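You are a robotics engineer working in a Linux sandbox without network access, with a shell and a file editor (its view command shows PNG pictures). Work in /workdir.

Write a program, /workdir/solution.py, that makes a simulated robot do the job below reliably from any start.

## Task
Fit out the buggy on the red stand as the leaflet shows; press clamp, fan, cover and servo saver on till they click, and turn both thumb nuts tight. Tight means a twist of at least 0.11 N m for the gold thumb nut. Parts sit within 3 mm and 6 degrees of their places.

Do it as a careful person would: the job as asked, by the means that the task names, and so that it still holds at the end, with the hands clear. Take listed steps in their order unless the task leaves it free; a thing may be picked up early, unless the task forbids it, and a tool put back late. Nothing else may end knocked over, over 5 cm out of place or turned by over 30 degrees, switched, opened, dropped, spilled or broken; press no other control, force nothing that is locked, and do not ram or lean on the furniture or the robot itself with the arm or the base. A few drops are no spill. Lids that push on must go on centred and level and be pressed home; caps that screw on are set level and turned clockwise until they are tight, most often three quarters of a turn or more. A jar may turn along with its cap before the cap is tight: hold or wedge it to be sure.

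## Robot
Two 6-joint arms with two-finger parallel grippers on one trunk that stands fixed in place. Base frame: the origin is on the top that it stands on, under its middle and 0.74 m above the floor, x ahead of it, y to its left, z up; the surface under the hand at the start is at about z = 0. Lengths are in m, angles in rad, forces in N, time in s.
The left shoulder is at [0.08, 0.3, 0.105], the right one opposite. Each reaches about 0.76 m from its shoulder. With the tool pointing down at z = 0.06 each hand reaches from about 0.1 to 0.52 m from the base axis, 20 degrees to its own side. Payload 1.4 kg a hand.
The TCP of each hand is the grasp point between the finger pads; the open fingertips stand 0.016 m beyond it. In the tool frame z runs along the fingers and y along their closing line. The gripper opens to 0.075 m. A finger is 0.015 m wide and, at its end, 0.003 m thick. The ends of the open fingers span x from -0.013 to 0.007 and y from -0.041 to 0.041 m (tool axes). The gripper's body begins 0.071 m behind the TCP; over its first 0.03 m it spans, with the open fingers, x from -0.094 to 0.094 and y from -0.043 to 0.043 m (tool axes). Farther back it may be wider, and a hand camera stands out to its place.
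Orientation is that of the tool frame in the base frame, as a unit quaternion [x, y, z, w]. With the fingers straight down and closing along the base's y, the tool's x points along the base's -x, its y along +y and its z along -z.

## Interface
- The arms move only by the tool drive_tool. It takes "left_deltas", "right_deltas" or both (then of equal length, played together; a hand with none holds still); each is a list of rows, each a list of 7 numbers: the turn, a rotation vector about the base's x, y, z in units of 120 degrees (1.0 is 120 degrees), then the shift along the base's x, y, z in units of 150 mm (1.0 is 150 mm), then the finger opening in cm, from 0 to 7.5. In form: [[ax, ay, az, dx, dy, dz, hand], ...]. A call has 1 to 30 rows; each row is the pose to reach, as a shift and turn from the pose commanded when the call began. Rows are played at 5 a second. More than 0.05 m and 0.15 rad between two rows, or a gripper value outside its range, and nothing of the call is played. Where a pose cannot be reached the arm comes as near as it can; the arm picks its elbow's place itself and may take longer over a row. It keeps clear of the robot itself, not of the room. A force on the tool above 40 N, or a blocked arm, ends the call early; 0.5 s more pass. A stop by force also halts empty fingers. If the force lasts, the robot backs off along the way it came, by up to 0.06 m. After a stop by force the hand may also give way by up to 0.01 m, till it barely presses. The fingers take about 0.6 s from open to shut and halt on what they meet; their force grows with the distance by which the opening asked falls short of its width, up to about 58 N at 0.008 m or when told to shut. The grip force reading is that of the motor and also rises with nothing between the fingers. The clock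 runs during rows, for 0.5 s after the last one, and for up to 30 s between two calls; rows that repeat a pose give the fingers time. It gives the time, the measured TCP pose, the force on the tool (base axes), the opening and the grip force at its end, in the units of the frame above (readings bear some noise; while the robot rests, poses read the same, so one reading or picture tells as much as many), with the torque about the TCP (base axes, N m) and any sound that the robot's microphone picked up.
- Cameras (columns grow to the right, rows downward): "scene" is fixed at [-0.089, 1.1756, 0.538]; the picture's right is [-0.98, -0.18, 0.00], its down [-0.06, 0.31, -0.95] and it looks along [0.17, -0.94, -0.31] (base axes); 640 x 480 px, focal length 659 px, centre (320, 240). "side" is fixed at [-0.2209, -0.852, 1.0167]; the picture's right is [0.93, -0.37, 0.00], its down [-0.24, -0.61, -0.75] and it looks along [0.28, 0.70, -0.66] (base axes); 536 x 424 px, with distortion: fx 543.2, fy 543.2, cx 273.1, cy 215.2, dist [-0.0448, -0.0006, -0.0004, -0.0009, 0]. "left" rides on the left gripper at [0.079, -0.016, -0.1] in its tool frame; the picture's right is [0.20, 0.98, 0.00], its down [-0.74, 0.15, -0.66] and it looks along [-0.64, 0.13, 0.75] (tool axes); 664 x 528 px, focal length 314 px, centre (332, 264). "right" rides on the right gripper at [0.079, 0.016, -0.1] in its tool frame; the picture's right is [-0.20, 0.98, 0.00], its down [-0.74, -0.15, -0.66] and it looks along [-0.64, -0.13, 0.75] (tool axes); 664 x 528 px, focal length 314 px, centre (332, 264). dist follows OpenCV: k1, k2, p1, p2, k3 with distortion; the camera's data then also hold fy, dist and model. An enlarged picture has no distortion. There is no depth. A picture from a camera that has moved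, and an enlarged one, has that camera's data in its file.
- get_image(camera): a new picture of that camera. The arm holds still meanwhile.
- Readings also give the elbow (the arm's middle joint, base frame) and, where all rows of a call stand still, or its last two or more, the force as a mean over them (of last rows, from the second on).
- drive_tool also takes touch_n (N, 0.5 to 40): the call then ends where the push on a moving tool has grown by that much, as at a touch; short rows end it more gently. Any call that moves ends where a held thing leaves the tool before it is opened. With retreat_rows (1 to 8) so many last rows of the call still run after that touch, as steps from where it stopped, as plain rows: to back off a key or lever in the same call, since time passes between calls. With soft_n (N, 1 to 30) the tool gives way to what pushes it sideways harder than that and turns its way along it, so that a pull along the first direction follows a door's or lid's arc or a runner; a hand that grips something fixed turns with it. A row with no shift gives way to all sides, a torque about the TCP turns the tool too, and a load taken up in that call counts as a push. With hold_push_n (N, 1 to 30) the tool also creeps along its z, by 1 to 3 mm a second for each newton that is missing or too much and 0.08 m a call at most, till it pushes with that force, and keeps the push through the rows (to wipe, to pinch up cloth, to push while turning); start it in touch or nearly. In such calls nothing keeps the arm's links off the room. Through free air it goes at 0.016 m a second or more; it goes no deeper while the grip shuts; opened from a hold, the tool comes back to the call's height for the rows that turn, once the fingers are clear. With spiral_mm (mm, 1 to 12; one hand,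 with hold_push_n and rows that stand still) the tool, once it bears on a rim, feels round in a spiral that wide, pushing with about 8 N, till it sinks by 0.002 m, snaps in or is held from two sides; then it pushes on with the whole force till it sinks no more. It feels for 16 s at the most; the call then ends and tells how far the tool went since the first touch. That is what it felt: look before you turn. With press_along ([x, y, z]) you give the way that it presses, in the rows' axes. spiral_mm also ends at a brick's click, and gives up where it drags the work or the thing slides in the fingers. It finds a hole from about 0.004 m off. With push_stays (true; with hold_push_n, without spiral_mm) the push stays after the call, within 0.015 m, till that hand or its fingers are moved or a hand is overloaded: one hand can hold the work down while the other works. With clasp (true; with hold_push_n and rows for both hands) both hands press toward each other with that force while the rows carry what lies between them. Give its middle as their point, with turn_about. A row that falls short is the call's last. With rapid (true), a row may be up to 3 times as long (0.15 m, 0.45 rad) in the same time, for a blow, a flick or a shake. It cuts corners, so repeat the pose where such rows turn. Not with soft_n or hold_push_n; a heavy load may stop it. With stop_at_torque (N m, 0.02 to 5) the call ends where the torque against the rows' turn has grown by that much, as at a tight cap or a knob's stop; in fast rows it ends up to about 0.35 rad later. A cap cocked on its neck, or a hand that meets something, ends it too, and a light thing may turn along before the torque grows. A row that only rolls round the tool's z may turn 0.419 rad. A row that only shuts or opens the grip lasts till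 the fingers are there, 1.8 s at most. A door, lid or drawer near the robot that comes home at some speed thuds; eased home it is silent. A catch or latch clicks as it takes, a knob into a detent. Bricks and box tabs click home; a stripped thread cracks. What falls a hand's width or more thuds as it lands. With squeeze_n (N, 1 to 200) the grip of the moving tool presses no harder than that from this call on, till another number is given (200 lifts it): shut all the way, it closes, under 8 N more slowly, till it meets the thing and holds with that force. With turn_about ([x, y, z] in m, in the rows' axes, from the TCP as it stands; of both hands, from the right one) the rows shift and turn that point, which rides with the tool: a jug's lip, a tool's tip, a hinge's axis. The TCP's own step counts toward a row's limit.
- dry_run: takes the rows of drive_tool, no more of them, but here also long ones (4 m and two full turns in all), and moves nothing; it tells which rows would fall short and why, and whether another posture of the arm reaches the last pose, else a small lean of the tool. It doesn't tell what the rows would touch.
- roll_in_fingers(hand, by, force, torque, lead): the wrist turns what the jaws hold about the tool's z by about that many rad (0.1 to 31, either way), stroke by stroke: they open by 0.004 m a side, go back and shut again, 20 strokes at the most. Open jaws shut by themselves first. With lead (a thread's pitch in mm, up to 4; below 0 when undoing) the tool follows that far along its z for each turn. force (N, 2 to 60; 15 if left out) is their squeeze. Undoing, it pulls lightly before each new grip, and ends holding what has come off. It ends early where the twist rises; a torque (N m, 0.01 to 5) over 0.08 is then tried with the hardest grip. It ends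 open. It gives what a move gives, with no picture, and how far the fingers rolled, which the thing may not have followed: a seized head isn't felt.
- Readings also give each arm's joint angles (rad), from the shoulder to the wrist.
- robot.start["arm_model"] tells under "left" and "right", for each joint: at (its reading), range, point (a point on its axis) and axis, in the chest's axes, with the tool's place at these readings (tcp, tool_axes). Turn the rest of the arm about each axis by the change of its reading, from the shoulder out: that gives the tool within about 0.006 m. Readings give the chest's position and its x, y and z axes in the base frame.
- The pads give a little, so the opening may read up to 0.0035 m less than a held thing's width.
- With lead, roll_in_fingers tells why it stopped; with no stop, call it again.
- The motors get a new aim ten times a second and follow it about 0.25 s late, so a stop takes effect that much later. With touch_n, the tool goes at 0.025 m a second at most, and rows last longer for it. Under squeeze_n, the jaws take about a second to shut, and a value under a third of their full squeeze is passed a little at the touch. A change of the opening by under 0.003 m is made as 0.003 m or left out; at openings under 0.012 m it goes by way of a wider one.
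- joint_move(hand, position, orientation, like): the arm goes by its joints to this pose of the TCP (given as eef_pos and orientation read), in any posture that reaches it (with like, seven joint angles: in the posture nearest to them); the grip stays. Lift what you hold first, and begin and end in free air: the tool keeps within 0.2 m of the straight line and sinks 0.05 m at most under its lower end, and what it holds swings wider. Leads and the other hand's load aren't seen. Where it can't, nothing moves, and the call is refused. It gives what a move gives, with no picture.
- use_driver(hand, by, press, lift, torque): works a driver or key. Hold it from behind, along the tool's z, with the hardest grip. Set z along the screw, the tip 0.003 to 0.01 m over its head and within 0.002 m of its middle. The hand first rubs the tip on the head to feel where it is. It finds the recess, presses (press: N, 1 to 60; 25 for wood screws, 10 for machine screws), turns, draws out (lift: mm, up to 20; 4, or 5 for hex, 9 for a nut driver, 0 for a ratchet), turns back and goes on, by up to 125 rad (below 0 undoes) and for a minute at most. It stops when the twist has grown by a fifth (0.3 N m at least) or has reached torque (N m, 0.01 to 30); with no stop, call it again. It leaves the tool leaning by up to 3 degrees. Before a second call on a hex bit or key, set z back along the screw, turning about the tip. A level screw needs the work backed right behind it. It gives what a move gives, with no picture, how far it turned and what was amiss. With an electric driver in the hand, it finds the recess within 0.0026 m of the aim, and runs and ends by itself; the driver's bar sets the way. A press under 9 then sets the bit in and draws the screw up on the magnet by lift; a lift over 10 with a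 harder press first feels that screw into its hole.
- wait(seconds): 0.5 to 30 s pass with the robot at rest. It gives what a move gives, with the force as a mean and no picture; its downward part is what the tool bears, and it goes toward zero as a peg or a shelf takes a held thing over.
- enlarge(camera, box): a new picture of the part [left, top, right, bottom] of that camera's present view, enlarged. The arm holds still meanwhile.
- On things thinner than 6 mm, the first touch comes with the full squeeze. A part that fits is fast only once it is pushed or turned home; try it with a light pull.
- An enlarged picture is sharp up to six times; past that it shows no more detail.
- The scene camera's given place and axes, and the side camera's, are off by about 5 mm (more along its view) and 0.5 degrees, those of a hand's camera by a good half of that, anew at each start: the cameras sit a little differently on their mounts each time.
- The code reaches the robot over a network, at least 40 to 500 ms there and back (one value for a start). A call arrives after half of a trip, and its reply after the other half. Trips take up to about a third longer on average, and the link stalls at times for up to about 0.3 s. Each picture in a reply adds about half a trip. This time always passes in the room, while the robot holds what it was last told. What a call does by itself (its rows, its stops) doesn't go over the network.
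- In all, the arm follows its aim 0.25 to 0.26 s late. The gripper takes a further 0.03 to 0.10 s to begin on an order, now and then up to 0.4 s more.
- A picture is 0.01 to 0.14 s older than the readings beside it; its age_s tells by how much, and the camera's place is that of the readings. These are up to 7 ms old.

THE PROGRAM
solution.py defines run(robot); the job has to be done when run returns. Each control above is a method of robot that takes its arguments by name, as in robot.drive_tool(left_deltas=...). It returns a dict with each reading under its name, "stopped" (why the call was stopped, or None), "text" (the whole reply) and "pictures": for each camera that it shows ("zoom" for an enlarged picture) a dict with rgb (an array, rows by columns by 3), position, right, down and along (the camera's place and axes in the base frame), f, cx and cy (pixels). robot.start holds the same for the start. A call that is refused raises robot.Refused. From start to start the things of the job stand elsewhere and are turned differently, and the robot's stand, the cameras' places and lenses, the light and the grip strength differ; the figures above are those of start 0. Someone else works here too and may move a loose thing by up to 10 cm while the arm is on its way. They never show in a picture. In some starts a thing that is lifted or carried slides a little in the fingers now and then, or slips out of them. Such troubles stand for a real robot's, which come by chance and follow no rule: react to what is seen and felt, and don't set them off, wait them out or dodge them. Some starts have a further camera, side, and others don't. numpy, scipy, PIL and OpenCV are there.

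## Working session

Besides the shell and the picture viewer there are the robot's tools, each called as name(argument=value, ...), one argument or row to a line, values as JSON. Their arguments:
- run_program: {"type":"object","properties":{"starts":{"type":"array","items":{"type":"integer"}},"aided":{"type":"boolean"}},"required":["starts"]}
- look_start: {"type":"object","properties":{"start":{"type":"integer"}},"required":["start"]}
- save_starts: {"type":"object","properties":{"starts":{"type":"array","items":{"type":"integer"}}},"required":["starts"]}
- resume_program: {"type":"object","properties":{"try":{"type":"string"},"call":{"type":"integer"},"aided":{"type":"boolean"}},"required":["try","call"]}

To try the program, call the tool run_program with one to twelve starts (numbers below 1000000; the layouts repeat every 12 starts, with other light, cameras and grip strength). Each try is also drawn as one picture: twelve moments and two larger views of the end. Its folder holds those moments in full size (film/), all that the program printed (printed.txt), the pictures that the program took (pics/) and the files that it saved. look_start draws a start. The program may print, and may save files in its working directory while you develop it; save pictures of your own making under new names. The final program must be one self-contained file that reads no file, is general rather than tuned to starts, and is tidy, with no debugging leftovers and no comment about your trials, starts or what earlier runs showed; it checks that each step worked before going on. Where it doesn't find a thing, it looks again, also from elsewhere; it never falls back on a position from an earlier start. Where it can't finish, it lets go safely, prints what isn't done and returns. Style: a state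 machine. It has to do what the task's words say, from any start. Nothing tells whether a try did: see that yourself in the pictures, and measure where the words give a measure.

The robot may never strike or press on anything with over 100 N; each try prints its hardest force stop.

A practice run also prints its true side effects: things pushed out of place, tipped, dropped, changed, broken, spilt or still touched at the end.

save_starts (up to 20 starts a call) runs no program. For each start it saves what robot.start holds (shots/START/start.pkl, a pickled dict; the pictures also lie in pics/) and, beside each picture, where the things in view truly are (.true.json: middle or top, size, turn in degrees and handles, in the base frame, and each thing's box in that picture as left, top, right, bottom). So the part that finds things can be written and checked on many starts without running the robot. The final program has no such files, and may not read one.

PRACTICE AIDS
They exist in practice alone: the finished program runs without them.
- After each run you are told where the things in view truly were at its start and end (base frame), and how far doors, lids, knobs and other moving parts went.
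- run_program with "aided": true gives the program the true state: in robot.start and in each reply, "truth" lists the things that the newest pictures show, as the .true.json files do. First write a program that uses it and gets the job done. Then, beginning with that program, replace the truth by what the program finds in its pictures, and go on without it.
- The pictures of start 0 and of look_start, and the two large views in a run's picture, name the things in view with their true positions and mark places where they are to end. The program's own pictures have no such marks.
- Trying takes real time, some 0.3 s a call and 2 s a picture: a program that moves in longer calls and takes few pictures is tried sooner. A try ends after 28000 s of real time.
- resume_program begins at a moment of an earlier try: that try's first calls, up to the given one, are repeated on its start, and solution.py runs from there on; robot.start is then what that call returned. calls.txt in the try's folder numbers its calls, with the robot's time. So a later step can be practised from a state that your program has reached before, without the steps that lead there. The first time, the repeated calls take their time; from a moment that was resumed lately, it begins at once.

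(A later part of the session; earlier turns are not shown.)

```bash
cd /workdir; cat src/s11_job.py
```

```text
from s10_finder import *  # DEV
import devlog  # DEV

# ----------------------------------------------------------------------------------------------------------------------
# The job, as a state machine: each state is a method that returns the next one
# ----------------------------------------------------------------------------------------------------------------------
STEPS = [(kind, seat) for kind in KIT for seat in kind.seats]
MOST_SETBACKS, MOST_CALLS, MOST_RAKINGS = 10, 2600, 8
MISHAPS = (Trouble, ArithmeticError, LookupError, ValueError)


class Job:
    def __init__(self, link):
        self.link, self.bench = link, Bench({hand: Arm(link, hand) for hand in HANDS})
        self.step, self.setbacks, self.rakings, self.clicks = 0, 0, 0, 0
        self.finder, self.rounds, self.wanted, self.raked_from, self.placed = None, 0, [MOTOR], [], False
        self.part, self.hand, self.holds, self.stuck, self.pushed, self.trouble, self.unsurveyed = [None] * 7

    def run(self, state):
        while state:
            state = self.attempt(state)

    def attempt(self, state):
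        try:
            return state()
        except MISHAPS as trouble:
            note('TROUBLE', trouble if isinstance(trouble, Trouble) else __import__('traceback').format_exc())  # DEV
            self.link.tell(f'setback, as {trouble}')
            self.trouble, self.setbacks = trouble, self.setbacks + 1
            self.unsurveyed = state if state in (self.locate, self.survey) else None
            return self.recover if self.setbacks <= MOST_SETBACKS and self.link.calls < MOST_CALLS else self.give_up

    def loose(self, kind):
        return [part for part in self.bench.parts if part.kind is kind and part.seat is None]

    def fitted(self, kind):
        return sum(part.kind is kind and part.seat is not None for part in self.bench.parts)

    def options(self, part, seat=None):
        """Each arm's grasps of a part where it lies, or on a seat."""
        return [Options(self.bench.planned_space(arm, part), part.kind, part.where if seat is None else seat, seat is not None)
                for arm in self.bench.arms.values()]

    def seat_options(self, part):
        return self.options(part, self.bench.buggy @ part.kind.seats[self.fitted(part.kind)])

    # Getting to know the bench

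    def locate(self):
        """Finds the buggy, and by it where each hand truly is."""
        bench = self.bench
        bench.table, bench.buggy = Table(np.eye(4)), None
        for arm in bench.arms.values():
            arm.unlearn()
        first, buggy = find_buggy(bench)
        for arm in bench.arms.values():
            arm.origin = inv(buggy)
        bench.table, bench.buggy = Table(inv(buggy)), np.eye(4)
        sights = list(calibrate(bench, first, 5))
        bench.other(first).origin, bench.table = first.base, Table(first.base)
        note('base off', step_of(devlog.LINK.chassis @ first.base) * 1000)  # DEV
        self.finder = Finder(bench)
        for sight in itertools.chain(sights, calibrate(bench, bench.other(first), 5)):
            self.finder.keep(sight)
        bench.table.account_for(BUGGY, np.eye(4), 0.02)
        return self.survey

    def relocate(self):
        """Looks how the buggy sits on its stand, once it seems to have been shoved."""
        self.trouble = None
        for arm in self.bench.arms.values():
            if follow_buggy(self.bench, arm):
                break
        return self.choose

    def survey(self):
        """Looks all over the table."""
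        for _ in range(16):
            if not self.finder.explore(60):
                break
        self.finder.trim()
        return self.search

    def search(self):
        """Follows up what the pictures suggest, and takes more of them while parts are missing."""
        self.finder.follow_up(max(0.35 - 0.04 * self.rounds, 0.15), 1 + self.rounds // 2, max(PROOF - 0.04 * self.rounds, 0.18))
        note('missing', [kind.name for kind in self.finder.missing()])  # DEV
        if not set(self.finder.missing()) & set(KIT if self.rounds < 4 and self.step == 0 else self.wanted):
            self.rounds = 0
            if not self.finder.missing():
                self.finder.forget()
            return self.choose
        self.rounds += 1
        if self.rounds > 10:
            self.trouble = Trouble('not all parts can be found')
            return self.give_up
        for _ in range(3):
            self.finder.explore(0, 1 + 0.8 * self.rounds)
        return self.search

    # Choosing what to do next

    def choose(self):
        """Goes for the next part of the leaflet. The nuts have to be within the fingers' reach while the strap is still loose."""
        if self.step == len(STEPS):
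            return self.finish
        if isinstance(self.trouble, Shoved):
            return self.relocate
        kind = STEPS[self.step][0]
        self.wanted = [NUT, STRAP] if kind is STRAP else [kind]
        if set(self.wanted) & set(self.finder.missing()):
            return self.search
        for part in sum(map(self.loose, self.wanted), [])[:None if kind is STRAP else 1]:
            self.part, self.hand, picks = part, None, self.options(part)
            bearable = WORST_HOLD + 4 * (len(part.rests) > 1) + 0.25 * len(self.raked_from)
            hard = min(cheapest(pick.costs, pick.hold)[0] for pick in picks) > bearable
            if hard and part.kind is not STRAP and not self.fitted(STRAP) and self.rakings < MOST_RAKINGS:
                self.stuck, self.wanted = part, self.wanted + [STRAP]
                return self.free if self.loose(STRAP) else self.search
        move = next_move(self.bench, part, picks, self.seat_options(part))[1]
        if move is None:
            raise Trouble(f'there is no way to take the {kind.name}')
        return self.begin(part, move)

    def free(self):
        """Goes for the strap to rake a part into the open, or first for a neighbour that is in the way of that."""
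        stuck, strap = self.stuck, self.loose(STRAP)[0]
        self.rakings += 1
        cost, move = rake_move(self.bench, stuck, self.raked_from, strap, self.options(strap))
        note('rake', stuck.kind.name, stuck.middle * 1000, cost)  # DEV
        if cost > HARD_RAKING:
            gaps = {part: distance_to([part.thing], apply(stuck.where, skin(stuck.kind)), 0.1).min()
                    for part in self.bench.parts if part.seat is None and part not in (stuck, strap)}
            for part in sorted((part for part in gaps if gaps[part] < 0.09), key=gaps.get):
                clearing_cost, clearing = staged_move(self.bench, part, first_holds(part, self.options(part)),
                                                      self.seat_options(part), [stuck.middle])
                if clearing_cost < cost:
                    return self.begin(part, clearing)
        if move is None:
            self.rakings = MOST_RAKINGS
            return self.choose
        return self.begin(strap, move)

    def begin(self, part, move):
        self.part, self.holds, self.hand = part, move, Hand(self.bench, move[0].arm)
        part.detours = 0 if isinstance(move[1], Sweep) or move[1].seated else part.detours + 1
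        first, last = self.holds  # DEV
        note('MOVE', part.kind.name, first.arm.hand, first.cost, np.arccos(min(1, -first.tool[2, 2])) / DEG, '>', last.cost, np.arccos(min(1, -last.tool[2, 2])) / DEG, 'seat' if getattr(last, 'seated', 0) else last.where[:3, 3] * 1000, getattr(last, 'shift', 0) * 1000, 'tip', apply(first.grasp, TIP) * 1000, 'w', first.width * 1000)  # DEV
        return self.take

    # Moving and fitting parts

    def take(self):
        self.hand.grab(self.part, self.holds[0])
        self.hand.lift(self.holds[0])
        goal = self.holds[1]
        return self.rake if isinstance(goal, Sweep) else self.seat if goal.seated else self.put_down

    def put_down(self):
        self.hand.put_down(self.holds[1])
        return self.follow if self.pushed else self.choose

    def rake(self):
        sweep = self.holds[1]
        self.hand.go(shifted(sweep.tool, sweep.loaded_way[-1]))
        self.pushed, start = sweep.pushed, sweep.pushed.middle
        self.hand.rake(sweep)
        self.raked_from += [start, start + sweep.shift]
        return self.set_aside

    def set_aside(self):
        """Finds a free place for what the hand holds."""
        space, away = self.bench.planned_space(self.hand.arm, self.part), [self.pushed.middle] if self.pushed else []
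        move = staged_move(self.bench, self.part, [(space, self.holds[0])], self.seat_options(self.part), away)[1]
        if move is None:
            raise Trouble(f'there is no free place for the {self.part.kind.name}')
        self.holds = move
        note('aside', move[1].cost, move[1].where[:3, 3] * 1000)  # DEV
        return self.put_down

    def follow(self):
        """Looks where a part has been pushed to."""
        part, self.pushed = self.pushed, None
        self.look_for(part)
        return self.choose

    def look_for(self, part):
        self.bench.parts.remove(part)
        self.finder.fallen.add(part.kind)
        self.finder.forget(part.middle)
        self.finder.inspect(part.kind, part.where)

    def seat(self):
        self.clicks = self.link.clicks
        self.hand.seat(self.holds[1], self.setbacks < 3)
        return self.release

    def release(self):
        hold = self.holds[1]
        self.part.where, self.placed = hold.where, True
        self.hand.leave(hold.gap, hold.open_way)
        return self.tighten if self.part.kind is NUT else self.check

    def retake(self):
        """Takes hold again of a part that has not gone home."""
        hold = copy.copy(self.holds[1])
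        hold.where, hold.grasp = self.part.where, shifted(hold.grasp, Z * self.part.kind.drop)
        hold.tool = hold.where @ hold.grasp
        self.holds = hold, self.holds[1]
        self.hand.grab(self.part, hold)
        if self.hand.comes_off():
            self.placed = False
            self.hand.lift(hold)
            return self.seat
        if self.part.kind.button is not None:
            self.hand.press(self.clicks)
        return self.release

    def tighten(self):
        arcs = {arm: turning_arc(self.bench.planned_space(arm, self.part), self.part.where) for arm in self.bench.arms.values()}
        arm = max(arcs, key=lambda arm: len(arcs[arm]) + 8 * (arm is self.hand.arm))
        self.hand = Hand(self.bench, arm)
        if len(arcs[arm]) < 5 or not self.hand.tighten(arcs[arm]):
            raise Trouble('the thumb nut does not get tight')
        return self.check

    def check(self):
        """Looks whether the part lies on its seat; where it does not seem to, looks once more from elsewhere."""
        bench, arm, part, seat = self.bench, self.hand.arm, self.part, self.holds[1].where
        clicked = part.kind.button is not None and self.link.clicks > self.clicks
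        for again in (False, True):
            for q in free_views(bench, arm, [part.middle], [0.16, 0.2], [50, 65], 0.03, 1) if again else ():
                bench.travel(arm, q, OPEN)
            sight = arm.look([None, zoom_on(arm, corners_round(part.kind, seat, 0.02))])
            fit_buggy(bench, sight)
            fit = fit_placed(bench, sight, part, seat)
            versus(part, part.where)  # DEV
            home = is_home(part.kind, part.where, seat)
            if clicked or home and fit.score > (0.5 if again else 0.7):
                part.where = part.where if home else seat
                return self.advance
        if fit.score < 0.4:
            raise Lost(f'the {part.kind.name} is not on its seat')
        raise Trouble(f'the {part.kind.name} has not gone home')

    def advance(self):
        self.link.tell(f'the {self.part.kind.name} is fitted')
        self.part.seat, self.hand, self.part, self.placed = self.holds[1].where, None, None, False
        self.step, self.setbacks, self.rakings, self.raked_from = self.step + 1, 0, 0, []
        for arm in self.bench.arms.values():
            arm.take_heart()
        return self.choose

    # Setbacks and the end

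    def recover(self):
        """Gets the hand clear, lays aside what it still holds, and looks anew for a part that is lost."""
        if self.unsurveyed:
            return self.unsurveyed
        hand, part = self.hand, self.part
        if hand:
            hand.arm.failures.append(hand.arm.tool())
            if hand.arm.load and hand.grips(self.holds[0]) and not self.placed:
                hand.back_off()
                return self.set_aside
            if hand.arm.load and not self.placed:
                part.where = resting(part.kind, hand.where)
            hand.let_go(self.holds[0].gap)
        if self.placed and not isinstance(self.trouble, Lost):
            return self.tighten if part.kind is NUT else self.retake
        self.hand, self.part, self.placed = None, None, False
        if part:
            self.look_for(part)
        return self.follow if self.pushed else self.choose

    def give_up(self):
        """Tells what is not done, and lays down what is still in the hand."""
        self.link.tell(f'giving up, as {self.trouble}; not fitted: ' + ', '.join(kind.name for kind, _ in STEPS[self.step:]))
        if self.hand:
            with contextlib.suppress(*MISHAPS):
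                if self.hand.arm.load and not self.placed:
                    self.hand.back_off()
                    self.set_aside()
                    self.hand.put_down(self.holds[1])
            with contextlib.suppress(*MISHAPS):
                self.hand.let_go(self.holds[0].gap)
        return self.finish

    def finish(self):
        for arm in self.bench.arms.values():
            with contextlib.suppress(*MISHAPS):
                self.bench.park(arm)
        self.link.tell(f'{self.step} of {len(STEPS)} parts are fitted')
        note('FINISHED')  # DEV
        return None


def run(robot):
    job = Job(Link(robot))
    job.run(job.locate)
```

```bash
cd /workdir; sed -n 1,140p src/s3_models.py
```

```text
from s2_shapes import *  # DEV

# ----------------------------------------------------------------------------------------------------------------------
# The buggy on its stand, in the buggy's frame: the origin lies on the table midway between the axles, y points to the
# nose and z up
# ----------------------------------------------------------------------------------------------------------------------
DECK = 43.0


def buggy_shape():
    deck = [
        *tray('black', -36, 0, 48.2, 136.2, (DECK, 50), 2), *tray('black', 32, -17, 35.2, 35.2, (DECK, 47.5), 2),
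        *tray('black', 32, 31, 37.2, 25.2, (DECK, 47.5), 2), *tray('black', 32, 76, 41.2, 21.2, (DECK, 51.6), 2),
        block('blue', (6.2, 53.6), (-85.8, -50.2), (DECK, 44.5)), block('blue', (-0.9, 0.7), (-79.7, -56.3), (DECK, 53.5)),
        block('black', (63.5, 65.8), (-43.5, 87.6), (DECK, 48)), block('black', (-65.9, -63.5), 175.2, (DECK, 48)),
    ]
    for s in (-1, 1):
        deck += [
            disc('blue', 2, 8.2, DECK, 66.5, (-36, 80 * s), 16), disc('white', 2, 5, 66.5, 78, (-36, 80 * s), 16),
            block('blue', (16.3, 43.8), (-68 + 18.6 * s, -68 + 21.8 * s), (DECK, 59.4)),
            block('blue', (55.6, 58.2), (-68 + 8.4 * s, -68 + 20.6 * s), (DECK, 69.4)),
            block('blue', (32 + 22.8 * s, 32 + 27.7 * s), (70.3, 81.7), (DECK, 67.6)),
        ]
    nose = [(a * x, y) for x, y in ((40, 98), (32.2, 118), (20, 149.6)) for a in (-1, 1)]
    body = [
        prism('plate', [(a * x, b * y) for x, y in ((65.8, 89.7), (40, 98)) for a in (-1, 1) for b in (-1, 1)], 2, 40, DECK),
        *mirrored([prism('plate', nose, 2, 40, DECK)], 1),
        block('stand', 139.6, 175, (32, 40)), *mirrored([block('stand', (66, 71), 90, (40, 48.1))]),
        block('black', 41, (113.8, 149), (DECK, 70.2)), block('black', 43.4, (-113.4, -147), (DECK, 76)),
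        block('black', 24.8, (-113.4, -95), (DECK, 78.7)), block('black', 71, (147, 167.4), (40.5, 50.5)),
        disc('white', 0, 55.3, 66, 70.3, (-101, 62.5)),
    ]
    side = [disc('black', 0, 70.4, 74.4, 99, (y, 62)) for y in (-130, 130)] + [disc('black', 2, 6, DECK, 61.6, (22, 104), 12)]
    side += [prism('blue', [(0, z), (16.7, z), (37.9, 106.2), (35.3, 111.6), (0, 101.1)], 1, y, y + 3)
             for y, z in ((131.7, 70.2), (-125.4, 76))]
    side += mirrored([prism('black', [(20, 113.2), (20, 146.8), (64.5, 140), (64.5, 120)], 2, DECK, 47.5),
                      block('black', (64.5, 74), (123.8, 136.2), (DECK, 72.5))], 1)
    rods = [rod('any', (36, y, 106), (55, y, 50), 17) for y in (141, -134)] + [rod('any', (22, 104, 55), (72, 118, 55), 3)]
    rods += [rod('any', (20, y, z), (72, y, z), 4) for y in (130, -130) for z in (58, 70)]
    rods = mirrored(rods) + [rod('any', (13, -101, 63), (66, -101, 63), 4), rod('any', (-22, 104, 55), (22, 104, 55), 4)]
    foot = [block('any', 112, 140, (0, 6)), disc('any', 2, 54, 6, 32, sides=16)]
    return Shape(deck + body + mirrored(side), rods + foot)


BUGGY = buggy_shape()


# ----------------------------------------------------------------------------------------------------------------------
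# The kit. A part's frame has the buggy's axes once the part is seated, and its origin in the underside.
# ----------------------------------------------------------------------------------------------------------------------
class Kind:
    """A sort of part.

    seats: where its origin belongs. base: the kind that it sits on. turns: how often it looks the same in a full turn.
    grips: for each way to pinch it, the heading of the closing line, the width and the spots where the fingertips may end.
    pinches: more such ways, which serve only to move it about on the table. With no heading, the line runs along its z.
    entry: how far above its seat it comes level with anything that may stop it.
    rim: how far above its seat it rests where it has missed its tray, stud or cradle.
    corner: the corner of its underside, where it goes into a tray; negative where it goes over one, 0 where it is round.
    button: where it is pressed till it clicks. weight: in N.
    sides: which of its directions may point down when it has fallen over.
    drop: how far above its seat it is let go, where the fingers have no room further down.
    """

    def __init__(self, name, shape, seats, grips, rim, entry=None, turns=1, corner=None, button=None, base=None,
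                 sides=(), weight=0.2, drop=0, pinches=()):
        self.name, self.shape, self.turns, self.base, self.weight = name, shape, turns, base, weight
        self.seats = [pose(p=np.array(seat) * MM) for seat in seats]
        self.rests = np.array([np.eye(4)] + [lying_on(shape, unit(np.array(side))) for side in sides])
        self.grips, self.pinches = [[(heading, width * MM, np.array(places) * MM) for heading, width, places in ways]
                                    for ways in (grips, pinches)]
        self.rim, self.entry, self.drop = rim * MM, (entry or rim) * MM, drop * MM
        self.button, self.corner = [None if v is None else np.array(v) * MM for v in (button, corner)]
        self.alike = flat(0, 0, 0, np.arange(turns) * 2 * np.pi / turns)


def lying_on(shape, side):
    r = turn(unit(np.cross(Z, side) + 1e-9 * X) * np.arccos(-side[2]))
    return pose(r, np.r_[-r[:2] @ shape.middle, -(np.vstack(shape.solids[:shape.exact]) @ r[2]).min()])


def spots(xs, ys, zs):
    return list(itertools.product(xs, ys, zs))


def motor_kind():
    axis = (0, 18)
    solids = [chamfered('silver', 0, 35.8, -24.1, 25.8, 1.2, axis), chamfered('black', 0, 33.1, -27.2, -23, 1.1, axis),
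              disc('silver', 0, 11.5, 25.8, 28.5, axis, 16), disc('gold', 0, 12, 31.2, 36.8, axis, 16)]
    shape = Shape(solids, [disc('any', 0, 3, 28.5, 31.2, axis, 8)])
    return Kind('motor', shape, [(29, -68, 44.5)], [(90, 36, spots((0, -10, 10, -19, 20), [0], [13]))], 9, 23,
                weight=1.6, drop=2.5, sides=[-X])


def clamp_kind():
    angles = np.linspace(0, np.pi / 2, 6)
    half = [prism('red', [(r * np.cos(a), 3 + r * np.sin(a)) for r in (18.4, 21.9) for a in pair], 0, -12.9, 12.9)
            for pair in zip(angles, angles[1:])] + [block('red', 25.8, (18.4, 21.9), (0, 3))]
    fins = [block('red', 25.8, (y - 0.8, y + 0.8), (4 + np.sqrt(18.4 ** 2 - y ** 2), 33.7)) for y in range(-15, 16, 5)]
    grips = [(0, 25.8, spots([0], [0], [25])), (90, 43.8, spots((0, -5, 5), [0], (3.5, 6.5)))]
    return Kind('clamp', Shape(mirrored(half, 1) + fins), [(30, -68, 59.5)], grips, 3, 21, 2, button=(0, 0, 33.7),
                sides=[-X, X, Z, Y + 0.21 * Z, -Y + 0.21 * Z], pinches=[(None, 33.7, [(0, 16.5, 16.85)])])


def controller_kind():
    grooves = [block('groove', 29, (k * 3.66 - 1.21, k * 3.66 + 1.21), (19, 19.7)) for k in range(-3, 4)]
    solids = [rounded('black', 34, 34, (0, 11.8), 0.6), block('orange', 34, 34, (11.8, 19.65)), *grooves,
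              *tray('orange', 0, 0, 29, 29, (19.65, 22.85), 1.8)]
    grips = [(0, 34, spots([0], (0, -11, 11), (9, 5))), (90, 34, spots((0, -11, 11), [0], (9, 5)))]
    return Kind('speed controller', Shape(solids, looks=0.991), [(32, -17, DECK)], grips, 4, turns=2, corner=(17, 17),
                weight=0.5, sides=[Z, X, -X, Y, -Y])


def fan_kind():
    shape = Shape([rounded('black', 28, 28, (0, 11.1), 1), disc('white', 2, 9.2, 10.8, 11.15, sides=20)], looks=0.985)
    grips = [(0, 28, spots([0], (0, -9, 9), [6]))]
    return Kind('fan', shape, [(32, -17, DECK + 19.7)], grips, 3.2, turns=4, corner=(14, 14), button=(0, 0, 11),
                base='speed controller', sides=[Z, Y, -Y])


def receiver_kind():
    shape = Shape([rounded('purple', 36, 24, (0, 16), 0.9), block('white', (-16.1, 5), 20.2, (15.5, 16.1)),
                   block('black', (7.5, 15.5), 19, (15.5, 16.1))], looks=0.992)
    grips = [(0, 36, spots([0], (0, -7, 7), (7, 5))), (90, 24, spots((0, -12, 12), [0], (7, 5)))]
    return Kind('receiver', shape, [(32, 31, DECK)], grips, 4, corner=(18, 12), sides=[Z, X, -X, Y, -Y])


def cover_kind():
    grips = [(0, 45.6, spots([0], (0, -11, 11), [7])), (90, 33.6, spots((0, -16, 16), [0], [7]))]
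    shape = Shape([rounded('clear', 45.4, 33.4, (0, 19), 1.2)])
    return Kind('cover', shape, [(32, 31, DECK)], grips, 7.5, 16, 2, (-21, -15), (0, 0, 19), sides=[Z, X, -X, Y, -Y])


def servo_kind():
    solids = [rounded('black', 39.9, 19.8, (0, 34.1), 1.1), block('band', 40, 19.9, (9.5, 21.2)),
              block('black', 54, 17.8, (26.5, 28.1)), block('white', (0, 18.2), 16.3, (34, 34.2)),
              disc('black', 2, 13.2, 34.1, 37.8, (-10.1, 0), 20), disc('gold', 2, 5.7, 37.8, 41, (-10.1, 0), 16)]
    grips = [(90, 20, spots((0, -11, 11), [0], (18, 12)))]
    return Kind('servo', Shape(solids, looks=0.993), [(32, 76, DECK)], grips, 8.6, 25, corner=(20, 10), weight=0.5,
                pinches=[(90, 20, spots((-18, 18), [0], (18, 27))), (0, 54, spots([0], (0, -6, 6), [23]))],
```

```bash
cd /workdir; grep -n -E "behind|along|laid|pull|MOVE|TROUBLE|versus|motor" runs/048_start100/out.txt | cut -c1-200 | head -90
```

```text
78:90 375s guess motor 0.72 [146.2 -69.3]
80:93 388s part motor 0.53 706 [-1.87 -0.76 -1.46] [0.02 -0.09 -0.32]
81:93 388s    cand motor 0.75 0.53 706 TRUE [-2.44 -0.54] 0
82:93 390s part motor 0.52 700 [1.32 -1.59 -1.36] [0.01 -0.06 8.7]
83:93 390s    cand motor 0.75 0.52 700 TRUE [-2.5 -0.56] 0
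88:93 396s part motor 0.32 590 [2.15 -0.19 0.09] [-0.01 0.03 -5.6]
89:93 396s    cand motor 0.61 0.32 590 TURNED [5.7 0.13] 179
92:93 400s part motor 0.53 705 [0.35 0.44 -1.35] [0.02 -0.06 1.74]
93:93 400s    cand motor 0.76 0.53 705 TRUE [-2.51 -0.55] 0
94:93 402s part motor 0.27 601 [6.2 0.33 0.02] [0 -0.03 -0.78]
95:93 402s identified 0.46 motor
168:127 569s MOVE motor right 0.19 12.0 > 0.18 12.0 [200.0 -235.0 0] 0 tip [0 0 13.0] w 36.0
169:129 575s part motor 0.59 758 [2.26 -0.31 -0.3] [0.07 -0.28 -0.1]
170:129 576s part motor 0.22 423 [-0.59 -0.06 0.09] [0 -0.01 0.41]
171:129 576s    truth motor at [147.0 -69.0 18.0] yaw -165.0 tilt 0 | error [2.04 -0.24 -0.33] -0.23
175:141 589s load motor 0.69 671 [-1.81 0.04 -0.1] [-0.01 -0.56 0.14]
179:151 595s MOVE motor right 0.53 0 > 1.78 0 seat 0 tip [0 0 13.0] w 36.0
180:153 599s part motor 0.69 564 [-0.68 1.17 0.59] [-0.14 -0.07 0.4]
181:153 599s part motor 0.17 313 [2.48 -5.0 -0.23] [-0.02 -0.01 1.57]
182:153 599s    truth motor at [197.0 -230.0 18.0] yaw 120.0 tilt 0 | error [1.09 1.43 0.57] 0.63
189:167 617s load motor 0.95 467 [3.0 0.23 -1] [0.06 0.13 0.5]
190:170 620s load motor 0.94 512 [0.06 0.02 -0.07] [0.07 0.03 0.01]
192:170 621s    truth motor at [33.0 -67.0 90.0] yaw 0 tilt 0 | error [0.41 0.18 -1.04] -0.06
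193:176 626s behind [-3.3 1.09 14.9 0.06 0.01 -0.09] [2.3 0.9 -1.1]
194:177 627s along [2.48 0.44 15.3 0.25 -0.69 -0.29] [-4.1 -1.7 -3.4]
195:178 629s along [2.17 0.72 6.7 0.46 -0.61 -0.18] [-2 -1.1 2.3]
196:179 630s laid [0.08 1.07 6.4 0.49 -0.06 -0.01] [-2.5 -2.3 -2]
197:180 631s pull [-0.07 1.33 8.8 0.04 -0.17 0.18] [-3.1 -1.5 -2.3]
198:183 634s load motor 0.94 509 [0.01 -0.02 -0.02] [0.03 -0.02 -0]
200:183 634s    truth motor at [33.0 -67.0 96.0] yaw 0 tilt 0 | error [0.57 0.07 -1.16] -0.03
201:188 639s behind [-2.96 0.75 15.5 0.13 -0.1 -0.06] [-0.4 1 -0.2]
202:189 640s along [2.85 0.07 14.8 0.03 -0.6 0.01] [-3.1 -1.2 -2.4]
203:190 643s along [2.96 0.79 6.9 0.39 -0.5 -0.07] [-0.9 1.5 5.1]
204:191 644s laid [-0.24 2.31 6.1 0.39 -0.24 0.23] [0.6 0.6 1]
205:192 645s pull [1.37 -0.15 8.4 0.09 -0.06 -0.07] [-1.7 -1.2 -2.1]
206:195 648s load motor 0.94 506 [0.02 -0.02 -0.03] [0.02 0.02 -0.01]
208:195 648s    truth motor at [34.0 -67.0 94.0] yaw 0 tilt 0 | error [-0.02 -0.62 -0.43] -0.26
209:200 653s behind [-2.34 -0.17 13.4 0.19 0.02 0.05] [-0.8 -1.9 -2.4]
210:201 654s along [2.69 -0.82 14.7 0.05 -0.27 0.02] [-3.3 -2.4 -3.2]
211:202 656s along [1.88 0.51 7.1 0.1 -0.19 -0.08] [0.1 1.5 4.3]
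212:203 657s laid [-0.69 0.98 6.2 0.32 0.26 0.13] [0.9 1.2 3.4]
213:204 658s pull [-0.33 0.46 6.5 -0.07 -0.02 0.11] [-1.7 -0.7 -2.6]
214:207 661s load motor 0.95 503 [-0.02 -0.01 0.06] [0.04 -0.01 -0.07]
216:207 662s    truth motor at [33.0 -68.0 94.0] yaw 0 tilt 0 | error [0.26 0.21 -0.96] -0.06
217:207 662s TROUBLE the motor does not go into its place
219:209 670s load motor 0.86 521 [-0.03 -0.04 -0.05] [0.04 -0.04 -0.01]
223:218 683s MOVE motor right 0 0 > 3.8 0 seat 0 tip [0 0 13.0] w 36.0
224:220 686s part motor 0.64 582 [-1.15 -0.66 -0.37] [0 0.15 0.09]
225:220 687s part motor 0.21 328 [5.9 0.01 0.14] [0 -0 -0.14]
226:220 687s    truth motor at [-146.0 -37.0 18.0] yaw 0 tilt 0 | error [-1.16 1.21 -0.39] 0.15
231:233 701s load motor 0.86 465 [-3.2 0.09 0.52] [-0.1 -3.6 -0.3]
232:236 705s load motor 0.85 506 [-0.04 0.13 0.03] [-0.08 -0.05 -0.03]
234:236 706s    truth motor at [31.0 -66.0 93.0] yaw -1 tilt 4 | error [0.1 -0.06 -1.46] 0.9
235:245 714s behind [-4.5 -1.21 13.3 -0.1 0.31 0.14] [2.4 1.9 -0.8]
236:246 715s along [3.2 -0.63 15.1 0.2 -0.83 0.14] [-4.7 -2.4 -2.7]
237:247 717s along [2.67 -0.07 6.1 0.41 -0.65 -0.05] [0 1.3 3.8]
238:248 718s laid [-1.96 -0.74 5.4 0.05 0.18 0.05] [0.3 -0.5 -1.4]
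239:249 720s pull [-0.7 -0.46 4.9 -0.05 0.19 -0.03] [-1.3 -0.6 -3.6]
240:252 723s load motor 0.85 511 [-0.05 0.01 0.03] [-0.09 -0.06 0.04]
242:252 724s    truth motor at [32.0 -69.0 95.0] yaw -1 tilt 3 | error [-0.09 -0.01 -1.22] 0.82
243:257 729s behind [-3.6 -0.27 15.0 0.02 0.1 0.09] [0.5 0.3 -1.6]
244:258 730s along [3.5 -0.26 15.2 0.05 -0.73 0.22] [-1.8 0.2 -0.8]
245:259 733s along [2.65 0.34 6.0 0.23 -0.51 0.04] [-0.2 -0.5 0.9]
246:260 734s laid [-1.79 1.15 4.6 0.19 0.21 -0.09] [0.8 0.4 2.2]
248:265 739s part motor 0.75 505 [-2.91 -0.87 1.43] [-0.01 3.1 -0.95]
249:265 740s part motor 0.75 552 [-3.3 -0.77 -6.4] [0.04 1.27 -1.1]
250:265 740s part motor 0.97 500 [-5.3 -0.7 -1.04] [0.07 -0.17 -1.03]
251:265 741s part motor 0.45 572 [-0.06 -0.93 -2.39] [-0 0.55 -0.24]
252:265 741s    truth motor at [31.0 -69.0 66.0] yaw -1 tilt 8 | error [-0.23 0.15 -0.84] -0.02
255:268 747s part motor 0.59 582 [-1.54 -0.21 -0.12] [-0.11 1.82 -1.8]
256:268 748s part motor 0.75 598 [-3.9 -0.84 -5.7] [-0.08 3.4 -2.15]
257:268 748s part motor 0.94 533 [-5.4 -0.91 -0.44] [-0.02 0.15 -1.08]
258:268 749s part motor 0.41 673 [-0.61 -1.04 -0.84] [0.09 1.91 -3.8]
259:268 749s    truth motor at [31.0 -69.0 66.0] yaw -1 tilt 8 | error [-0.32 -0.04 -0.28] -0.09
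261:268 749s TROUBLE the motor has not gone home
262:271 753s part motor 0.91 519 [0.63 -0.31 -0.5] [0.01 -0.05 0.03]
263:271 753s    truth motor at [31.0 -69.0 66.0] yaw -1 tilt 8 | error [0.29 -0.34 -0.78] -0.05
265:278 759s pull [0.02 -0.16 4.4 0.05 0.07 -0.03] [-2.7 -1 -2.2]
271:287 766s TROUBLE the motor catches on something
273:291 771s part motor 0.46 96 [2.49 -0.11 0.05] [-0.01 -0.01 0.15]
274:291 771s    cand motor 0.45 0.46 96 FALSE
275:291 772s part motor 0.29 26 [-0.18 2.7 0.1] [-0 -0.01 5.7]
276:291 772s    cand motor 0.41 0.29 26 FALSE
277:291 772s part motor 0.16 25 [3.2 0.76 0.12] [-0 -0 4.6]
278:291 772s    cand motor 0.37 0.16 25 FALSE
279:291 773s part motor 0.55 36 [3.9 0.76 0.09] [0 -0 -9.3]
280:291 773s    cand motor 0.37 0.55 36 FALSE
281:291 774s part motor 0.43 90 [0.6 2.47 0.08] [0 -0.01 4.9]
282:291 774s    cand motor 0.33 0.43 90 FALSE
283:291 774s identified 0.28 motor
```

```bash
cd /workdir; for s in 99 101 102 103 104 105 106 107 108 109 110; do echo == $s; grep -E "behind|along|laid" runs/048_start$s/out.txt | head -14 | cut -c1-150 | grep -E "along|behind|laid" | awk '{printf "%s\n",$0}' | head -12; done | cut -c1-130
```

```text
== 99
178 674s behind [-3.0 -0.66 14.5 -0.09 0.08 -0.06] [2 1.5 -0.2]
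179 675s along [2.71 -0.98 14.6 -0.15 -0.41 -0.12] [-4.0 -2.3 -3.8]
180 678s along [2.34 -0.49 4.4 -0.02 -0.23 0.06] [0 0.6 2.1]
181 679s laid [0.32 0.98 4.6 0.11 -0.12 0.23] [1.5 1.4 1.7]
252 783s laid [-0.08 0.06 1.5 -0.1 -0.12 0.15] [0.8 0.9 4.1]
== 101
147 573s behind [-2.75 -0.64 14.4 -0.23 0.02 -0.08] [2.5 -1.7 -1.3]
148 574s along [3.2 0.45 12.8 0.12 -0.38 -0] [-3.7 0.1 -2.4]
149 575s along [3.3 -0.54 6.6 -0.18 -0.46 0.01] [0.9 -0.9 5.3]
150 576s laid [-0.47 -0.98 5.8 -0.06 0.12 -0.24] [1 0.8 2]
158 585s behind [-2.37 -0.48 15.6 -0.05 -0.14 -0.01] [2.7 -0.5 -1.6]
159 586s along [2.87 -0.09 15.7 -0.24 -0.81 0.16] [-3.1 -0.3 -1.2]
160 588s along [3 -0.73 6.0 -0.19 -0.72 0.05] [-1.4 0.1 3.9]
161 588s laid [0.47 -0.23 5.6 -0.41 -0.09 -0.01] [0.7 0.5 0.1]
168 594s behind [-3.2 0.12 15.5 -0.15 -0.02 -0.11] [2.8 -2.7 -1]
169 595s along [2.83 0.61 15.3 -0.07 -0.51 0.08] [-3.0 0 -1.6]
170 596s along [2.88 -0.79 6.2 -0.27 -0.54 -0.03] [-0.1 -0.8 4.7]
171 597s laid [-0.33 -0.81 5.6 -0.17 -0.01 -0.17] [1.2 0.1 2.7]
== 102
167 619s behind [-4.2 0.82 14.7 0.24 0.38 -0.1] [2.4 -1.7 -0.5]
168 621s along [5.2 0.28 15.4 0.02 -1.12 -0.02] [-4.1 2.2 -3.3]
169 623s along [4.5 -0.23 5.3 -0.19 -0.92 -0.12] [-1.6 0.7 3.6]
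170 624s laid [0.36 -0.3 4.4 0.03 -0.19 -0.16] [1.1 -0.5 0.9]
276 768s laid [-0.35 0.62 3.5 -0.18 -0.27 0.22] [3.0 -1.4 3.3]
== 103
158 589s behind [-2.76 0.57 15.7 -0.01 0.04 0.07] [1.7 -0.1 -1.5]
159 591s along [1.45 0.05 12.1 -0.05 0 0.04] [-4.2 0.4 -2.7]
160 593s along [1.55 -0.02 3.8 0.04 0 0.08] [-0.2 -1.3 3.0]
161 594s laid [-0.36 -0.15 2.94 0.02 0.32 -0.2] [1.9 -1 -0.6]
238 700s laid [-0.47 0.36 0.58 0.07 0.1 0.01] [0.8 -0.2 5.6]
== 104
179 626s behind [-2.67 0.04 10.2 -0.22 0.15 0.15] [-0.7 -0.1 -1.5]
180 628s along [3.8 -0.04 12.2 -0.1 -0.48 0.22] [-3.6 -2.4 -1.8]
181 629s along [2.99 1.11 1.44 0.14 -0.34 0.2] [1.4 2.9 1]
182 630s laid [0.75 1.71 1.52 0.35 -0.16 0.12] [1.6 1.6 -0.9]
233 711s laid [1.1 0.89 1.21 -0.25 -0.3 0.17] [2.8 -3.5 4.4]
== 105
131 580s behind [-3.1 -0.18 15.0 0.13 0.31 -0.27] [1.1 1.3 -1.1]
132 580s along [3.5 -0.48 14.8 -0.04 -0.7 -0.25] [-3.6 -1.7 -1.8]
133 581s along [2.98 -0.01 3.3 0.23 -0.52 -0.08] [-0.1 0 -0.1]
134 582s laid [0.5 1.37 3.4 0.31 -0.22 0.22] [-1 -0.5 -1.6]
210 696s laid [-1.08 1.19 1.31 0.23 0.04 0.2] [2.9 3.4 4.7]
== 106
148 596s behind [-3.6 -0.61 16.0 -0.23 0.22 0.08] [2.7 1.8 -1.9]
149 598s along [2.96 0.03 15.1 -0.1 -0.69 0.05] [-4.4 -1.4 -2.7]
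150 600s along [2.84 -0.33 4.8 -0.04 -0.56 0.1] [-0.5 2.3 2.8]
151 600s laid [0.68 0.58 4.8 0.16 -0.12 0.08] [0.1 0.1 -1]
158 610s behind [-4.5 -0.87 14.5 -0.32 0.32 -0.01] [0.8 0 -1.5]
159 611s along [2.64 0.91 14.6 0.29 -0.57 -0.35] [-3.4 -1.7 -1.1]
160 613s along [2.43 0.7 4.9 0.18 -0.37 -0.24] [0.8 1.6 2.9]
161 614s laid [0.12 1.26 4.7 0.25 -0.11 0.01] [0.2 0.4 0.2]
168 624s behind [-3.3 -1.46 15.2 -0.13 0.14 -0.17] [2.4 1.8 -1.4]
169 625s along [2.35 -0.4 15.3 0.12 -0.29 -0.34] [-4.4 -1.1 -1.9]
170 627s along [1.98 -0.09 5.1 0.08 -0.26 -0.06] [-0.9 -0.2 2]
171 628s laid [-0.29 -0.11 4.5 0.14 0.17 0] [1.3 1.4 2.8]
== 107
137 584s behind [-3.6 -0.44 14.8 -0.15 0.26 0] [1.7 1.3 -0.6]
138 585s along [1.8 -0.28 14.5 -0.06 -0.27 -0.07] [-4.8 -1.1 -1.6]
139 587s along [1.68 -0.47 2.48 -0.1 -0.1 0.08] [-0.5 0.2 -0.3]
140 587s laid [-0.4 0.66 2.68 0.04 0.18 0.18] [0.2 0.2 -0.6]
== 108
211 712s behind [-2.97 0.19 15.7 0.21 0.09 -0.07] [1.8 -1.2 -0.9]
212 713s along [4.1 -0.74 16.0 -0.4 -0.82 0.15] [-3.6 1 -2.7]
213 716s along [3.8 -1.17 1.75 -0.25 -0.69 0.04] [-1.3 1.4 -1.7]
214 717s laid [0.45 -1.62 2.34 -0.33 -0.08 -0.36] [-0.8 0.6 -1]
267 792s laid [-0.05 0.18 1.31 0.24 -0.2 0.2] [1.6 3.0 4.8]
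== 109
213 763s behind [-1.9 0.28 16.8 -0.02 -0.12 -0.21] [1.6 0.2 -0.2]
214 765s along [2.17 1.26 13.0 0.1 0.03 0.28] [-3.4 0.8 -2]
215 766s along [1.74 0.2 5.8 0.12 0.07 0.05] [0.3 0.8 4.3]
216 767s laid [-0.06 -0.17 4.9 0.04 0.21 -0.22] [2.1 0.1 1.8]
223 776s behind [-1.89 0.24 15.6 0.11 -0.31 -0.33] [0.2 0 -1.5]
224 777s along [2.84 0.25 13.8 0.01 -0.31 0.19] [-2.7 0.2 -1.4]
225 780s along [2.28 -0.64 5.5 0.05 -0.22 -0.02] [-0.4 0.5 3.4]
226 781s laid [1.08 -0.03 4.6 -0.24 0.04 -0.08] [3.8 -0.8 2.3]
279 870s laid [-0.35 0.59 0.87 -0.04 0.07 0.1] [0.1 0.6 5.5]
== 110
143 563s behind [-2.69 -1.51 14.0 -0.17 0.13 -0.2] [1.3 2.2 -0.8]
144 563s along [3.1 0.17 14.2 0.03 -0.48 -0.01] [-2.9 -1.5 -2.2]
145 565s along [2.79 0.04 2.11 -0.21 -0.24 0.08] [-0.3 1 1.1]
146 565s laid [-0.09 0.97 2.72 0.03 -0.08 -0.03] [2.7 0.4 -0.7]
214 667s laid [-0.43 0.47 1.05 0.17 -0.08 -0] [1.6 1.8 3.2]
```

```bash
cd /workdir; cat dev/r.py src/devtruth.py src/devlog.py; ls runs/048_start100 | head -30; sed -n 168,200p runs/048_start100/out.txt | cut -c1-170
```

```text
"""experiment runner: logging link, checkpoints, aided survey"""
import zlib,sys,os,pickle,time,copyreg,glob,traceback
sys.path[:0]=['/workdir/src','/workdir/dev']
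import devlog
from s10_finder import *
from devtruth import *
from f1 import BB
from x import true_parts
np.set_printoptions(precision=4,suppress=True,linewidth=170)
def kind_named(n): return next(k for k in KIT if k.name==n)
copyreg.pickle(Kind,lambda k:(kind_named,(k.name,)))
def rebuild(c,d):
    o=c.__new__(c);o.__dict__.update(d);return o
copyreg.pickle(Table,lambda t:(rebuild,(Table,{k:v for k,v in vars(t).items() if k!='clutter'})))
def unzipped(d):
    d=dict(d);d['colours']=np.frombuffer(zlib.decompress(d['colours']),np.int32).reshape(d['size'][::-1]);return rebuild(Record,d)
copyreg.pickle(Record,lambda r:(unzipped,({**vars(r),'colours':zlib.compress(r.colours.tobytes(),1)},)))
copyreg.pickle(type(BUGGY),lambda x:(the_buggy,()))
def the_buggy(): return BUGGY
def start_no(): return int(os.getcwd().split('start')[-1])
def nolink(): return None
class LogLink(Link):
    limit=1500
    def __init__(s,robot,n=0):
        super().__init__(robot);s.start=start_no();s.log=[None]*n;s.seen={};s.truth=None;s.chassis=BB(start_no());s.take(robot.start)
        devlog.LINK=s;devlog.F=open('out.txt','w');devlog.T0=time.time()
    def __reduce__(s): return nolink,()
    def take(s,r):
        if r.get('truth'):
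            s.truth=r['truth']
            for t in s.truth:
                if kind_of(t): s.seen[t['name'],tuple(t['centre']) if 'gold' in t['name'] else 0]=t
                if t['name']=='buggy chassis': s.chassis=flat(*t['centre'][:2],0,(t['yaw']+90)*DEG)@flat(0,-.009)
    def call(s,name,**k):
        if time.time()-devlog.T0>s.limit: raise TimeoutError('dev limit')
        t=time.time();r=super().call(name,**k);s.take(r)
        s.log.append(dict(n=len(s.log)+1,name=name,args=k,r={a:b for a,b in r.items() if a!='pictures'},dt=time.time()-t))
        if r.get('heard') or r.get('stopped'): note('   HEARD',r.get('heard'),r.get('stopped'))
        if 'out of reach' in r['text']: note('   REACH',r['text'].split('as far as the arm can')[1].split('\n')[0])
        return r
    def save(s): pickle.dump(s.log,open('log.pkl','wb'))
def checkpoint(L,state,tag=''):
    L.call('wait',seconds=.5);pickle.dump(state,open(f'ck{len(L.log)}.pkl','wb'));note('CHECKPOINT',tag)
def restore(robot,path):
    n=int(path.split('ck')[-1]);L=LogLink(robot,n);b=pickle.load(open(glob.glob('/workdir/runs/'+path.replace('/','*/')+'.pkl')[0],'rb'))
    for a in getattr(b,'bench',b).arms.values(): a.link=L
    return L,b
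def opts(b,p,where,seated=False): return [Options(b.planned_space(a,p),p.kind,where,seated) for a in b.arms.values()]
def lean(h): return round(np.degrees(np.arccos(min(1,-h.tool[2,2]))))
from s11_job import *
class Aided(Job):
    stop=None;marks=('choose','seat')
    def attempt(s,state):
        n=state.__name__
        s.troubles-=n=='recover'
        if n=='give_up' or s.troubles<0 or n=='search' and s.rounds>6 or s.stop and s.stop(s,n): checkpoint(devlog.LINK,(s.__dict__,n),f'{n} {s.step}');return None
        if n in s.marks and not getattr(s,'resumed',0): checkpoint(devlog.LINK,(s.__dict__,n),f'{n} {s.step}')
        s.resumed=0;return super().attempt(state)
def mend(job):
    """attributes that older checkpoints lack"""
    for k,v in dict(link=devlog.LINK,placed=False,clicks=0,rakings=0,wanted=[MOTOR],stuck=None,pushed=None,trouble=None,unsurveyed=None,raked_from=[]).items(): job.__dict__.setdefault(k,v)
    for a in job.bench.arms.values(): a.__dict__.setdefault('failures',[]);a.__dict__.setdefault('shyness',.005)
    if getattr(job,'finder',None): job.finder.__dict__.setdefault('fallen',set())
    for p in job.bench.parts: p.__dict__.setdefault('detours',0)
    if isinstance(job.bench.buggy,list): job.bench.buggy=np.eye(4)
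    t=job.bench.table
    if not hasattr(t,'beyond'): t.beyond=np.zeros_like(t.bare);t.trim();t.lean_back()
def go_on(robot,path=None,stop=None,cls=Aided,step=None,limit=1500,troubles=6,profile=False):
    """runs the job from a checkpoint ('013/ck45') or from the start"""
    if path:
        n=int(path.split('ck')[-1]);L=LogLink(robot,n);D=pickle.load(open(glob.glob('/workdir/runs/'+path.replace('/','*/')+'.pkl')[0],'rb'))
        if isinstance(D,Bench): job=cls.__new__(cls);job.bench=D;job.step=job.setbacks=0;name='choose'
        else: job=cls.__new__(cls);job.__dict__.update(D[0] if isinstance(D[0],dict) else D[0].__dict__);name=D[1]
        for a in job.bench.arms.values(): a.link=L
        job.resumed=1;mend(job);job.link=L
        if step is not None: job.step=step
    else: L=LogLink(robot);job=cls(L);name='locate'
    cls.stop=staticmethod(stop) if stop else None;L.limit=limit;job.troubles=troubles;cv2.setNumThreads(1)
    if profile:
        import cProfile;pr=cProfile.Profile();pr.enable()
    try: job.run(getattr(job,name))
    except Exception: traceback.print_exc(file=devlog.F)
    finally:
        L.save();note('END cpu',time.process_time(),'step',job.step)
        if profile: pr.dump_stats('prof.bin')
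    return job
"""truth from aided runs, for the development log only"""
from s7_grasps import *
import devlog
KEY={'silver':MOTOR,'clamp':CLAMP,'orange':CONTROLLER,'fan':FAN,'purple':RECEIVER,'clear':COVER,'banded':SERVO,'saver':SAVER,'pack':PACK,'strap':STRAP,'gold':NUT}
MID={MOTOR:(4.6,0,18),CLAMP:(0,0,17),CONTROLLER:(0,0,11.5),FAN:(0,0,5.5),RECEIVER:(0,0,8),COVER:(0,0,9.5),SERVO:(0,0,21),SAVER:(0,8.5,6),PACK:(0,0,12),STRAP:(0,0,7),NUT:(0,0,6)}
def kind_of(t): return next((v for n,v in KEY.items() if n in t['name']),None) if 'size' in t else None
def versus(part,where):
    """believed middle minus true middle, in the chassis' frame"""
    L=devlog.LINK
    if not L or not getattr(L,'truth',None): return
    m=apply(where,np.array(MID[part.kind])*MM);O=inv(L.chassis)
    c=[(apply(O,t['centre']),t) for t in L.truth if kind_of(t) is part.kind]
    if c:
        p,t=min(c,key=lambda x:norm(x[0]-m));yaw=t['yaw']+(0 if part.kind is MOTOR else 90)-yaw_of(L.chassis)/DEG
        note('   truth',part.kind.name,'at',p*1000,'yaw',wrap(yaw,360.),'tilt',t.get('tilt'),'| error',(m-p)*1000,wrap(yaw_of(where)/DEG-yaw,360/part.kind.turns))
def nut_truth(arc):
    L=devlog.LINK
    if not L or not getattr(L,'truth',None): return ''
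    c=[(apply(inv(L.chassis),t['centre']),t) for t in L.truth if kind_of(t) is NUT]
    if not c: return ''
    p,t=min(c,key=lambda x:norm(x[0]-arc[0][:3,3]));return f"truth {(p*1000).round()} yaw {t['yaw']} tilt {t.get('tilt')}"
def judge(part,score,fit):
    """a candidate against all the truth seen so far"""
    L=devlog.LINK
    if not L or not getattr(L,'seen',None): return note('   cand',part.kind.name,score,fit.score,fit.points)
    from x import true_parts
    T=[w for k,w in true_parts(list(L.seen.values()),L.start) if k is part.kind];s='FALSE'
    for w in T:
        d=apply(part.where,part.kind.shape.middle)-apply(w,part.kind.shape.middle);a=min(apart(part.where@v,w)[1] for v in part.kind.alike)/DEG
        if norm(d)<.02: s=('TRUE' if a<12 or part.kind is NUT else 'TURNED')+' '+devlog.fmt(d[:2]*1000)+' %.0f'%a
    note('   cand',part.kind.name.replace(' ','_'),score,fit.score,fit.points,s)
"""development log: note() goes to out.txt in the run's folder, show() saves a fit"""
import numpy as np, time, sys
F=None;LINK=None;T0=time.time();PICS=True
def fmt(v):
    if isinstance(v,np.ndarray) and v.ndim==0: v=v.item()
    if isinstance(v,np.ndarray): return '['+' '.join(fmt(x) for x in v)+']'
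    if isinstance(v,(float,np.floating)): return f'{v:.2f}'.rstrip('0').rstrip('.') if abs(v)<3 else f'{v:.1f}'
    return str(v)
def count(): return len(LINK.log) if LINK else 0
def note(*a):
    if F: print(count(),f'{time.time()-T0:.0f}s',*map(fmt,a),file=F,flush=True)
def show(fit,tag=''):
    if F and F is not sys.stdout and PICS and fit.matches:
        import cv2
        from t2 import drawfit,bright
        v=fit.matches[-1][0].view
        cv2.imwrite(f'fit{count():04d}{tag.replace(" ","_")}.jpg',drawfit(bright(v.rgb),fit,v),[1,80])
calls.txt
ck1151.pkl
ck127.pkl
ck151.pkl
ck164.pkl
ck218.pkl
ck231.pkl
ck292.pkl
ck344.pkl
ck351.pkl
ck627.pkl
ck653.pkl
ck676.pkl
ck677.pkl
ck681.pkl
ck883.pkl
ck890.pkl
film
film.png
fit0006b.jpg
fit0010b.jpg
fit0013b.jpg
fit0016b.jpg
fit0019b.jpg
fit0023b.jpg
fit0026b.jpg
fit0029b.jpg
fit0032b.jpg
fit0035b.jpg
fit0037b.jpg
127 569s MOVE motor right 0.19 12.0 > 0.18 12.0 [200.0 -235.0 0] 0 tip [0 0 13.0] w 36.0
129 575s part motor 0.59 758 [2.26 -0.31 -0.3] [0.07 -0.28 -0.1]
129 576s part motor 0.22 423 [-0.59 -0.06 0.09] [0 -0.01 0.41]
129 576s    truth motor at [147.0 -69.0 18.0] yaw -165.0 tilt 0 | error [2.04 -0.24 -0.33] -0.23
137 581s grip [-0.92 -0.53 0.35] 35.2 36.0 53.0 [-2.2 -0.5 1.8]
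138 582s lifted 35.2 [0.2 0.3 -2.6] [-0.97 -1.66 -2.83]
139 583s lifted 35.2 [2.3 1.2 -2.2] [-0.2 -0.65 0.45]
141 589s load motor 0.69 671 [-1.81 0.04 -0.1] [-0.01 -0.56 0.14]
141 589s share [0.2 0.2 0.2 0.2 0.2]
147 593s put down [1.21 1.29 -0.13 0.08 -0.22 0.23] [0 -0.2 4.0]
151 594s CHECKPOINT choose 0
151 595s MOVE motor right 0.53 0 > 1.78 0 seat 0 tip [0 0 13.0] w 36.0
153 599s part motor 0.69 564 [-0.68 1.17 0.59] [-0.14 -0.07 0.4]
153 599s part motor 0.17 313 [2.48 -5.0 -0.23] [-0.02 -0.01 1.57]
153 599s    truth motor at [197.0 -230.0 18.0] yaw 120.0 tilt 0 | error [1.09 1.43 0.57] 0.63
159 602s grip [0.27 0.12 -0.64] 35.2 36.0 53.1 [1.2 -0.1 -1.5]
160 602s lifted 35.2 [0.3 1.3 -2.6] [-0.03 -0.18 -2.29]
161 603s lifted 35.2 [3.5 1 -2.1] [-2.5 -0.29 -0.93]
162 603s lifted 35.2 [1.3 0.5 -2.1] [-1.52 -1.63 -3.3]
163 604s lifted 35.2 [2.4 1 -1.6] [-0.52 0.51 -3.0]
164 604s CHECKPOINT seat 0
167 617s load motor 0.95 467 [3.0 0.23 -1] [0.06 0.13 0.5]
170 620s load motor 0.94 512 [0.06 0.02 -0.07] [0.07 0.03 0.01]
170 621s buggy right 0.81 1084 [0.96 -1.27 0.35 -5.3 2.72 -5.8]
170 621s    truth motor at [33.0 -67.0 90.0] yaw 0 tilt 0 | error [0.41 0.18 -1.04] -0.06
176 626s behind [-3.3 1.09 14.9 0.06 0.01 -0.09] [2.3 0.9 -1.1]
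177 627s along [2.48 0.44 15.3 0.25 -0.69 -0.29] [-4.1 -1.7 -3.4]
178 629s along [2.17 0.72 6.7 0.46 -0.61 -0.18] [-2 -1.1 2.3]
179 630s laid [0.08 1.07 6.4 0.49 -0.06 -0.01] [-2.5 -2.3 -2]
180 631s pull [-0.07 1.33 8.8 0.04 -0.17 0.18] [-3.1 -1.5 -2.3]
183 634s load motor 0.94 509 [0.01 -0.02 -0.02] [0.03 -0.02 -0]
183 634s buggy right 0.82 1092 [0.28 -0.96 0.47 -4.5 3.1 -5.9]
183 634s    truth motor at [33.0 -67.0 96.0] yaw 0 tilt 0 | error [0.57 0.07 -1.16] -0.03
```

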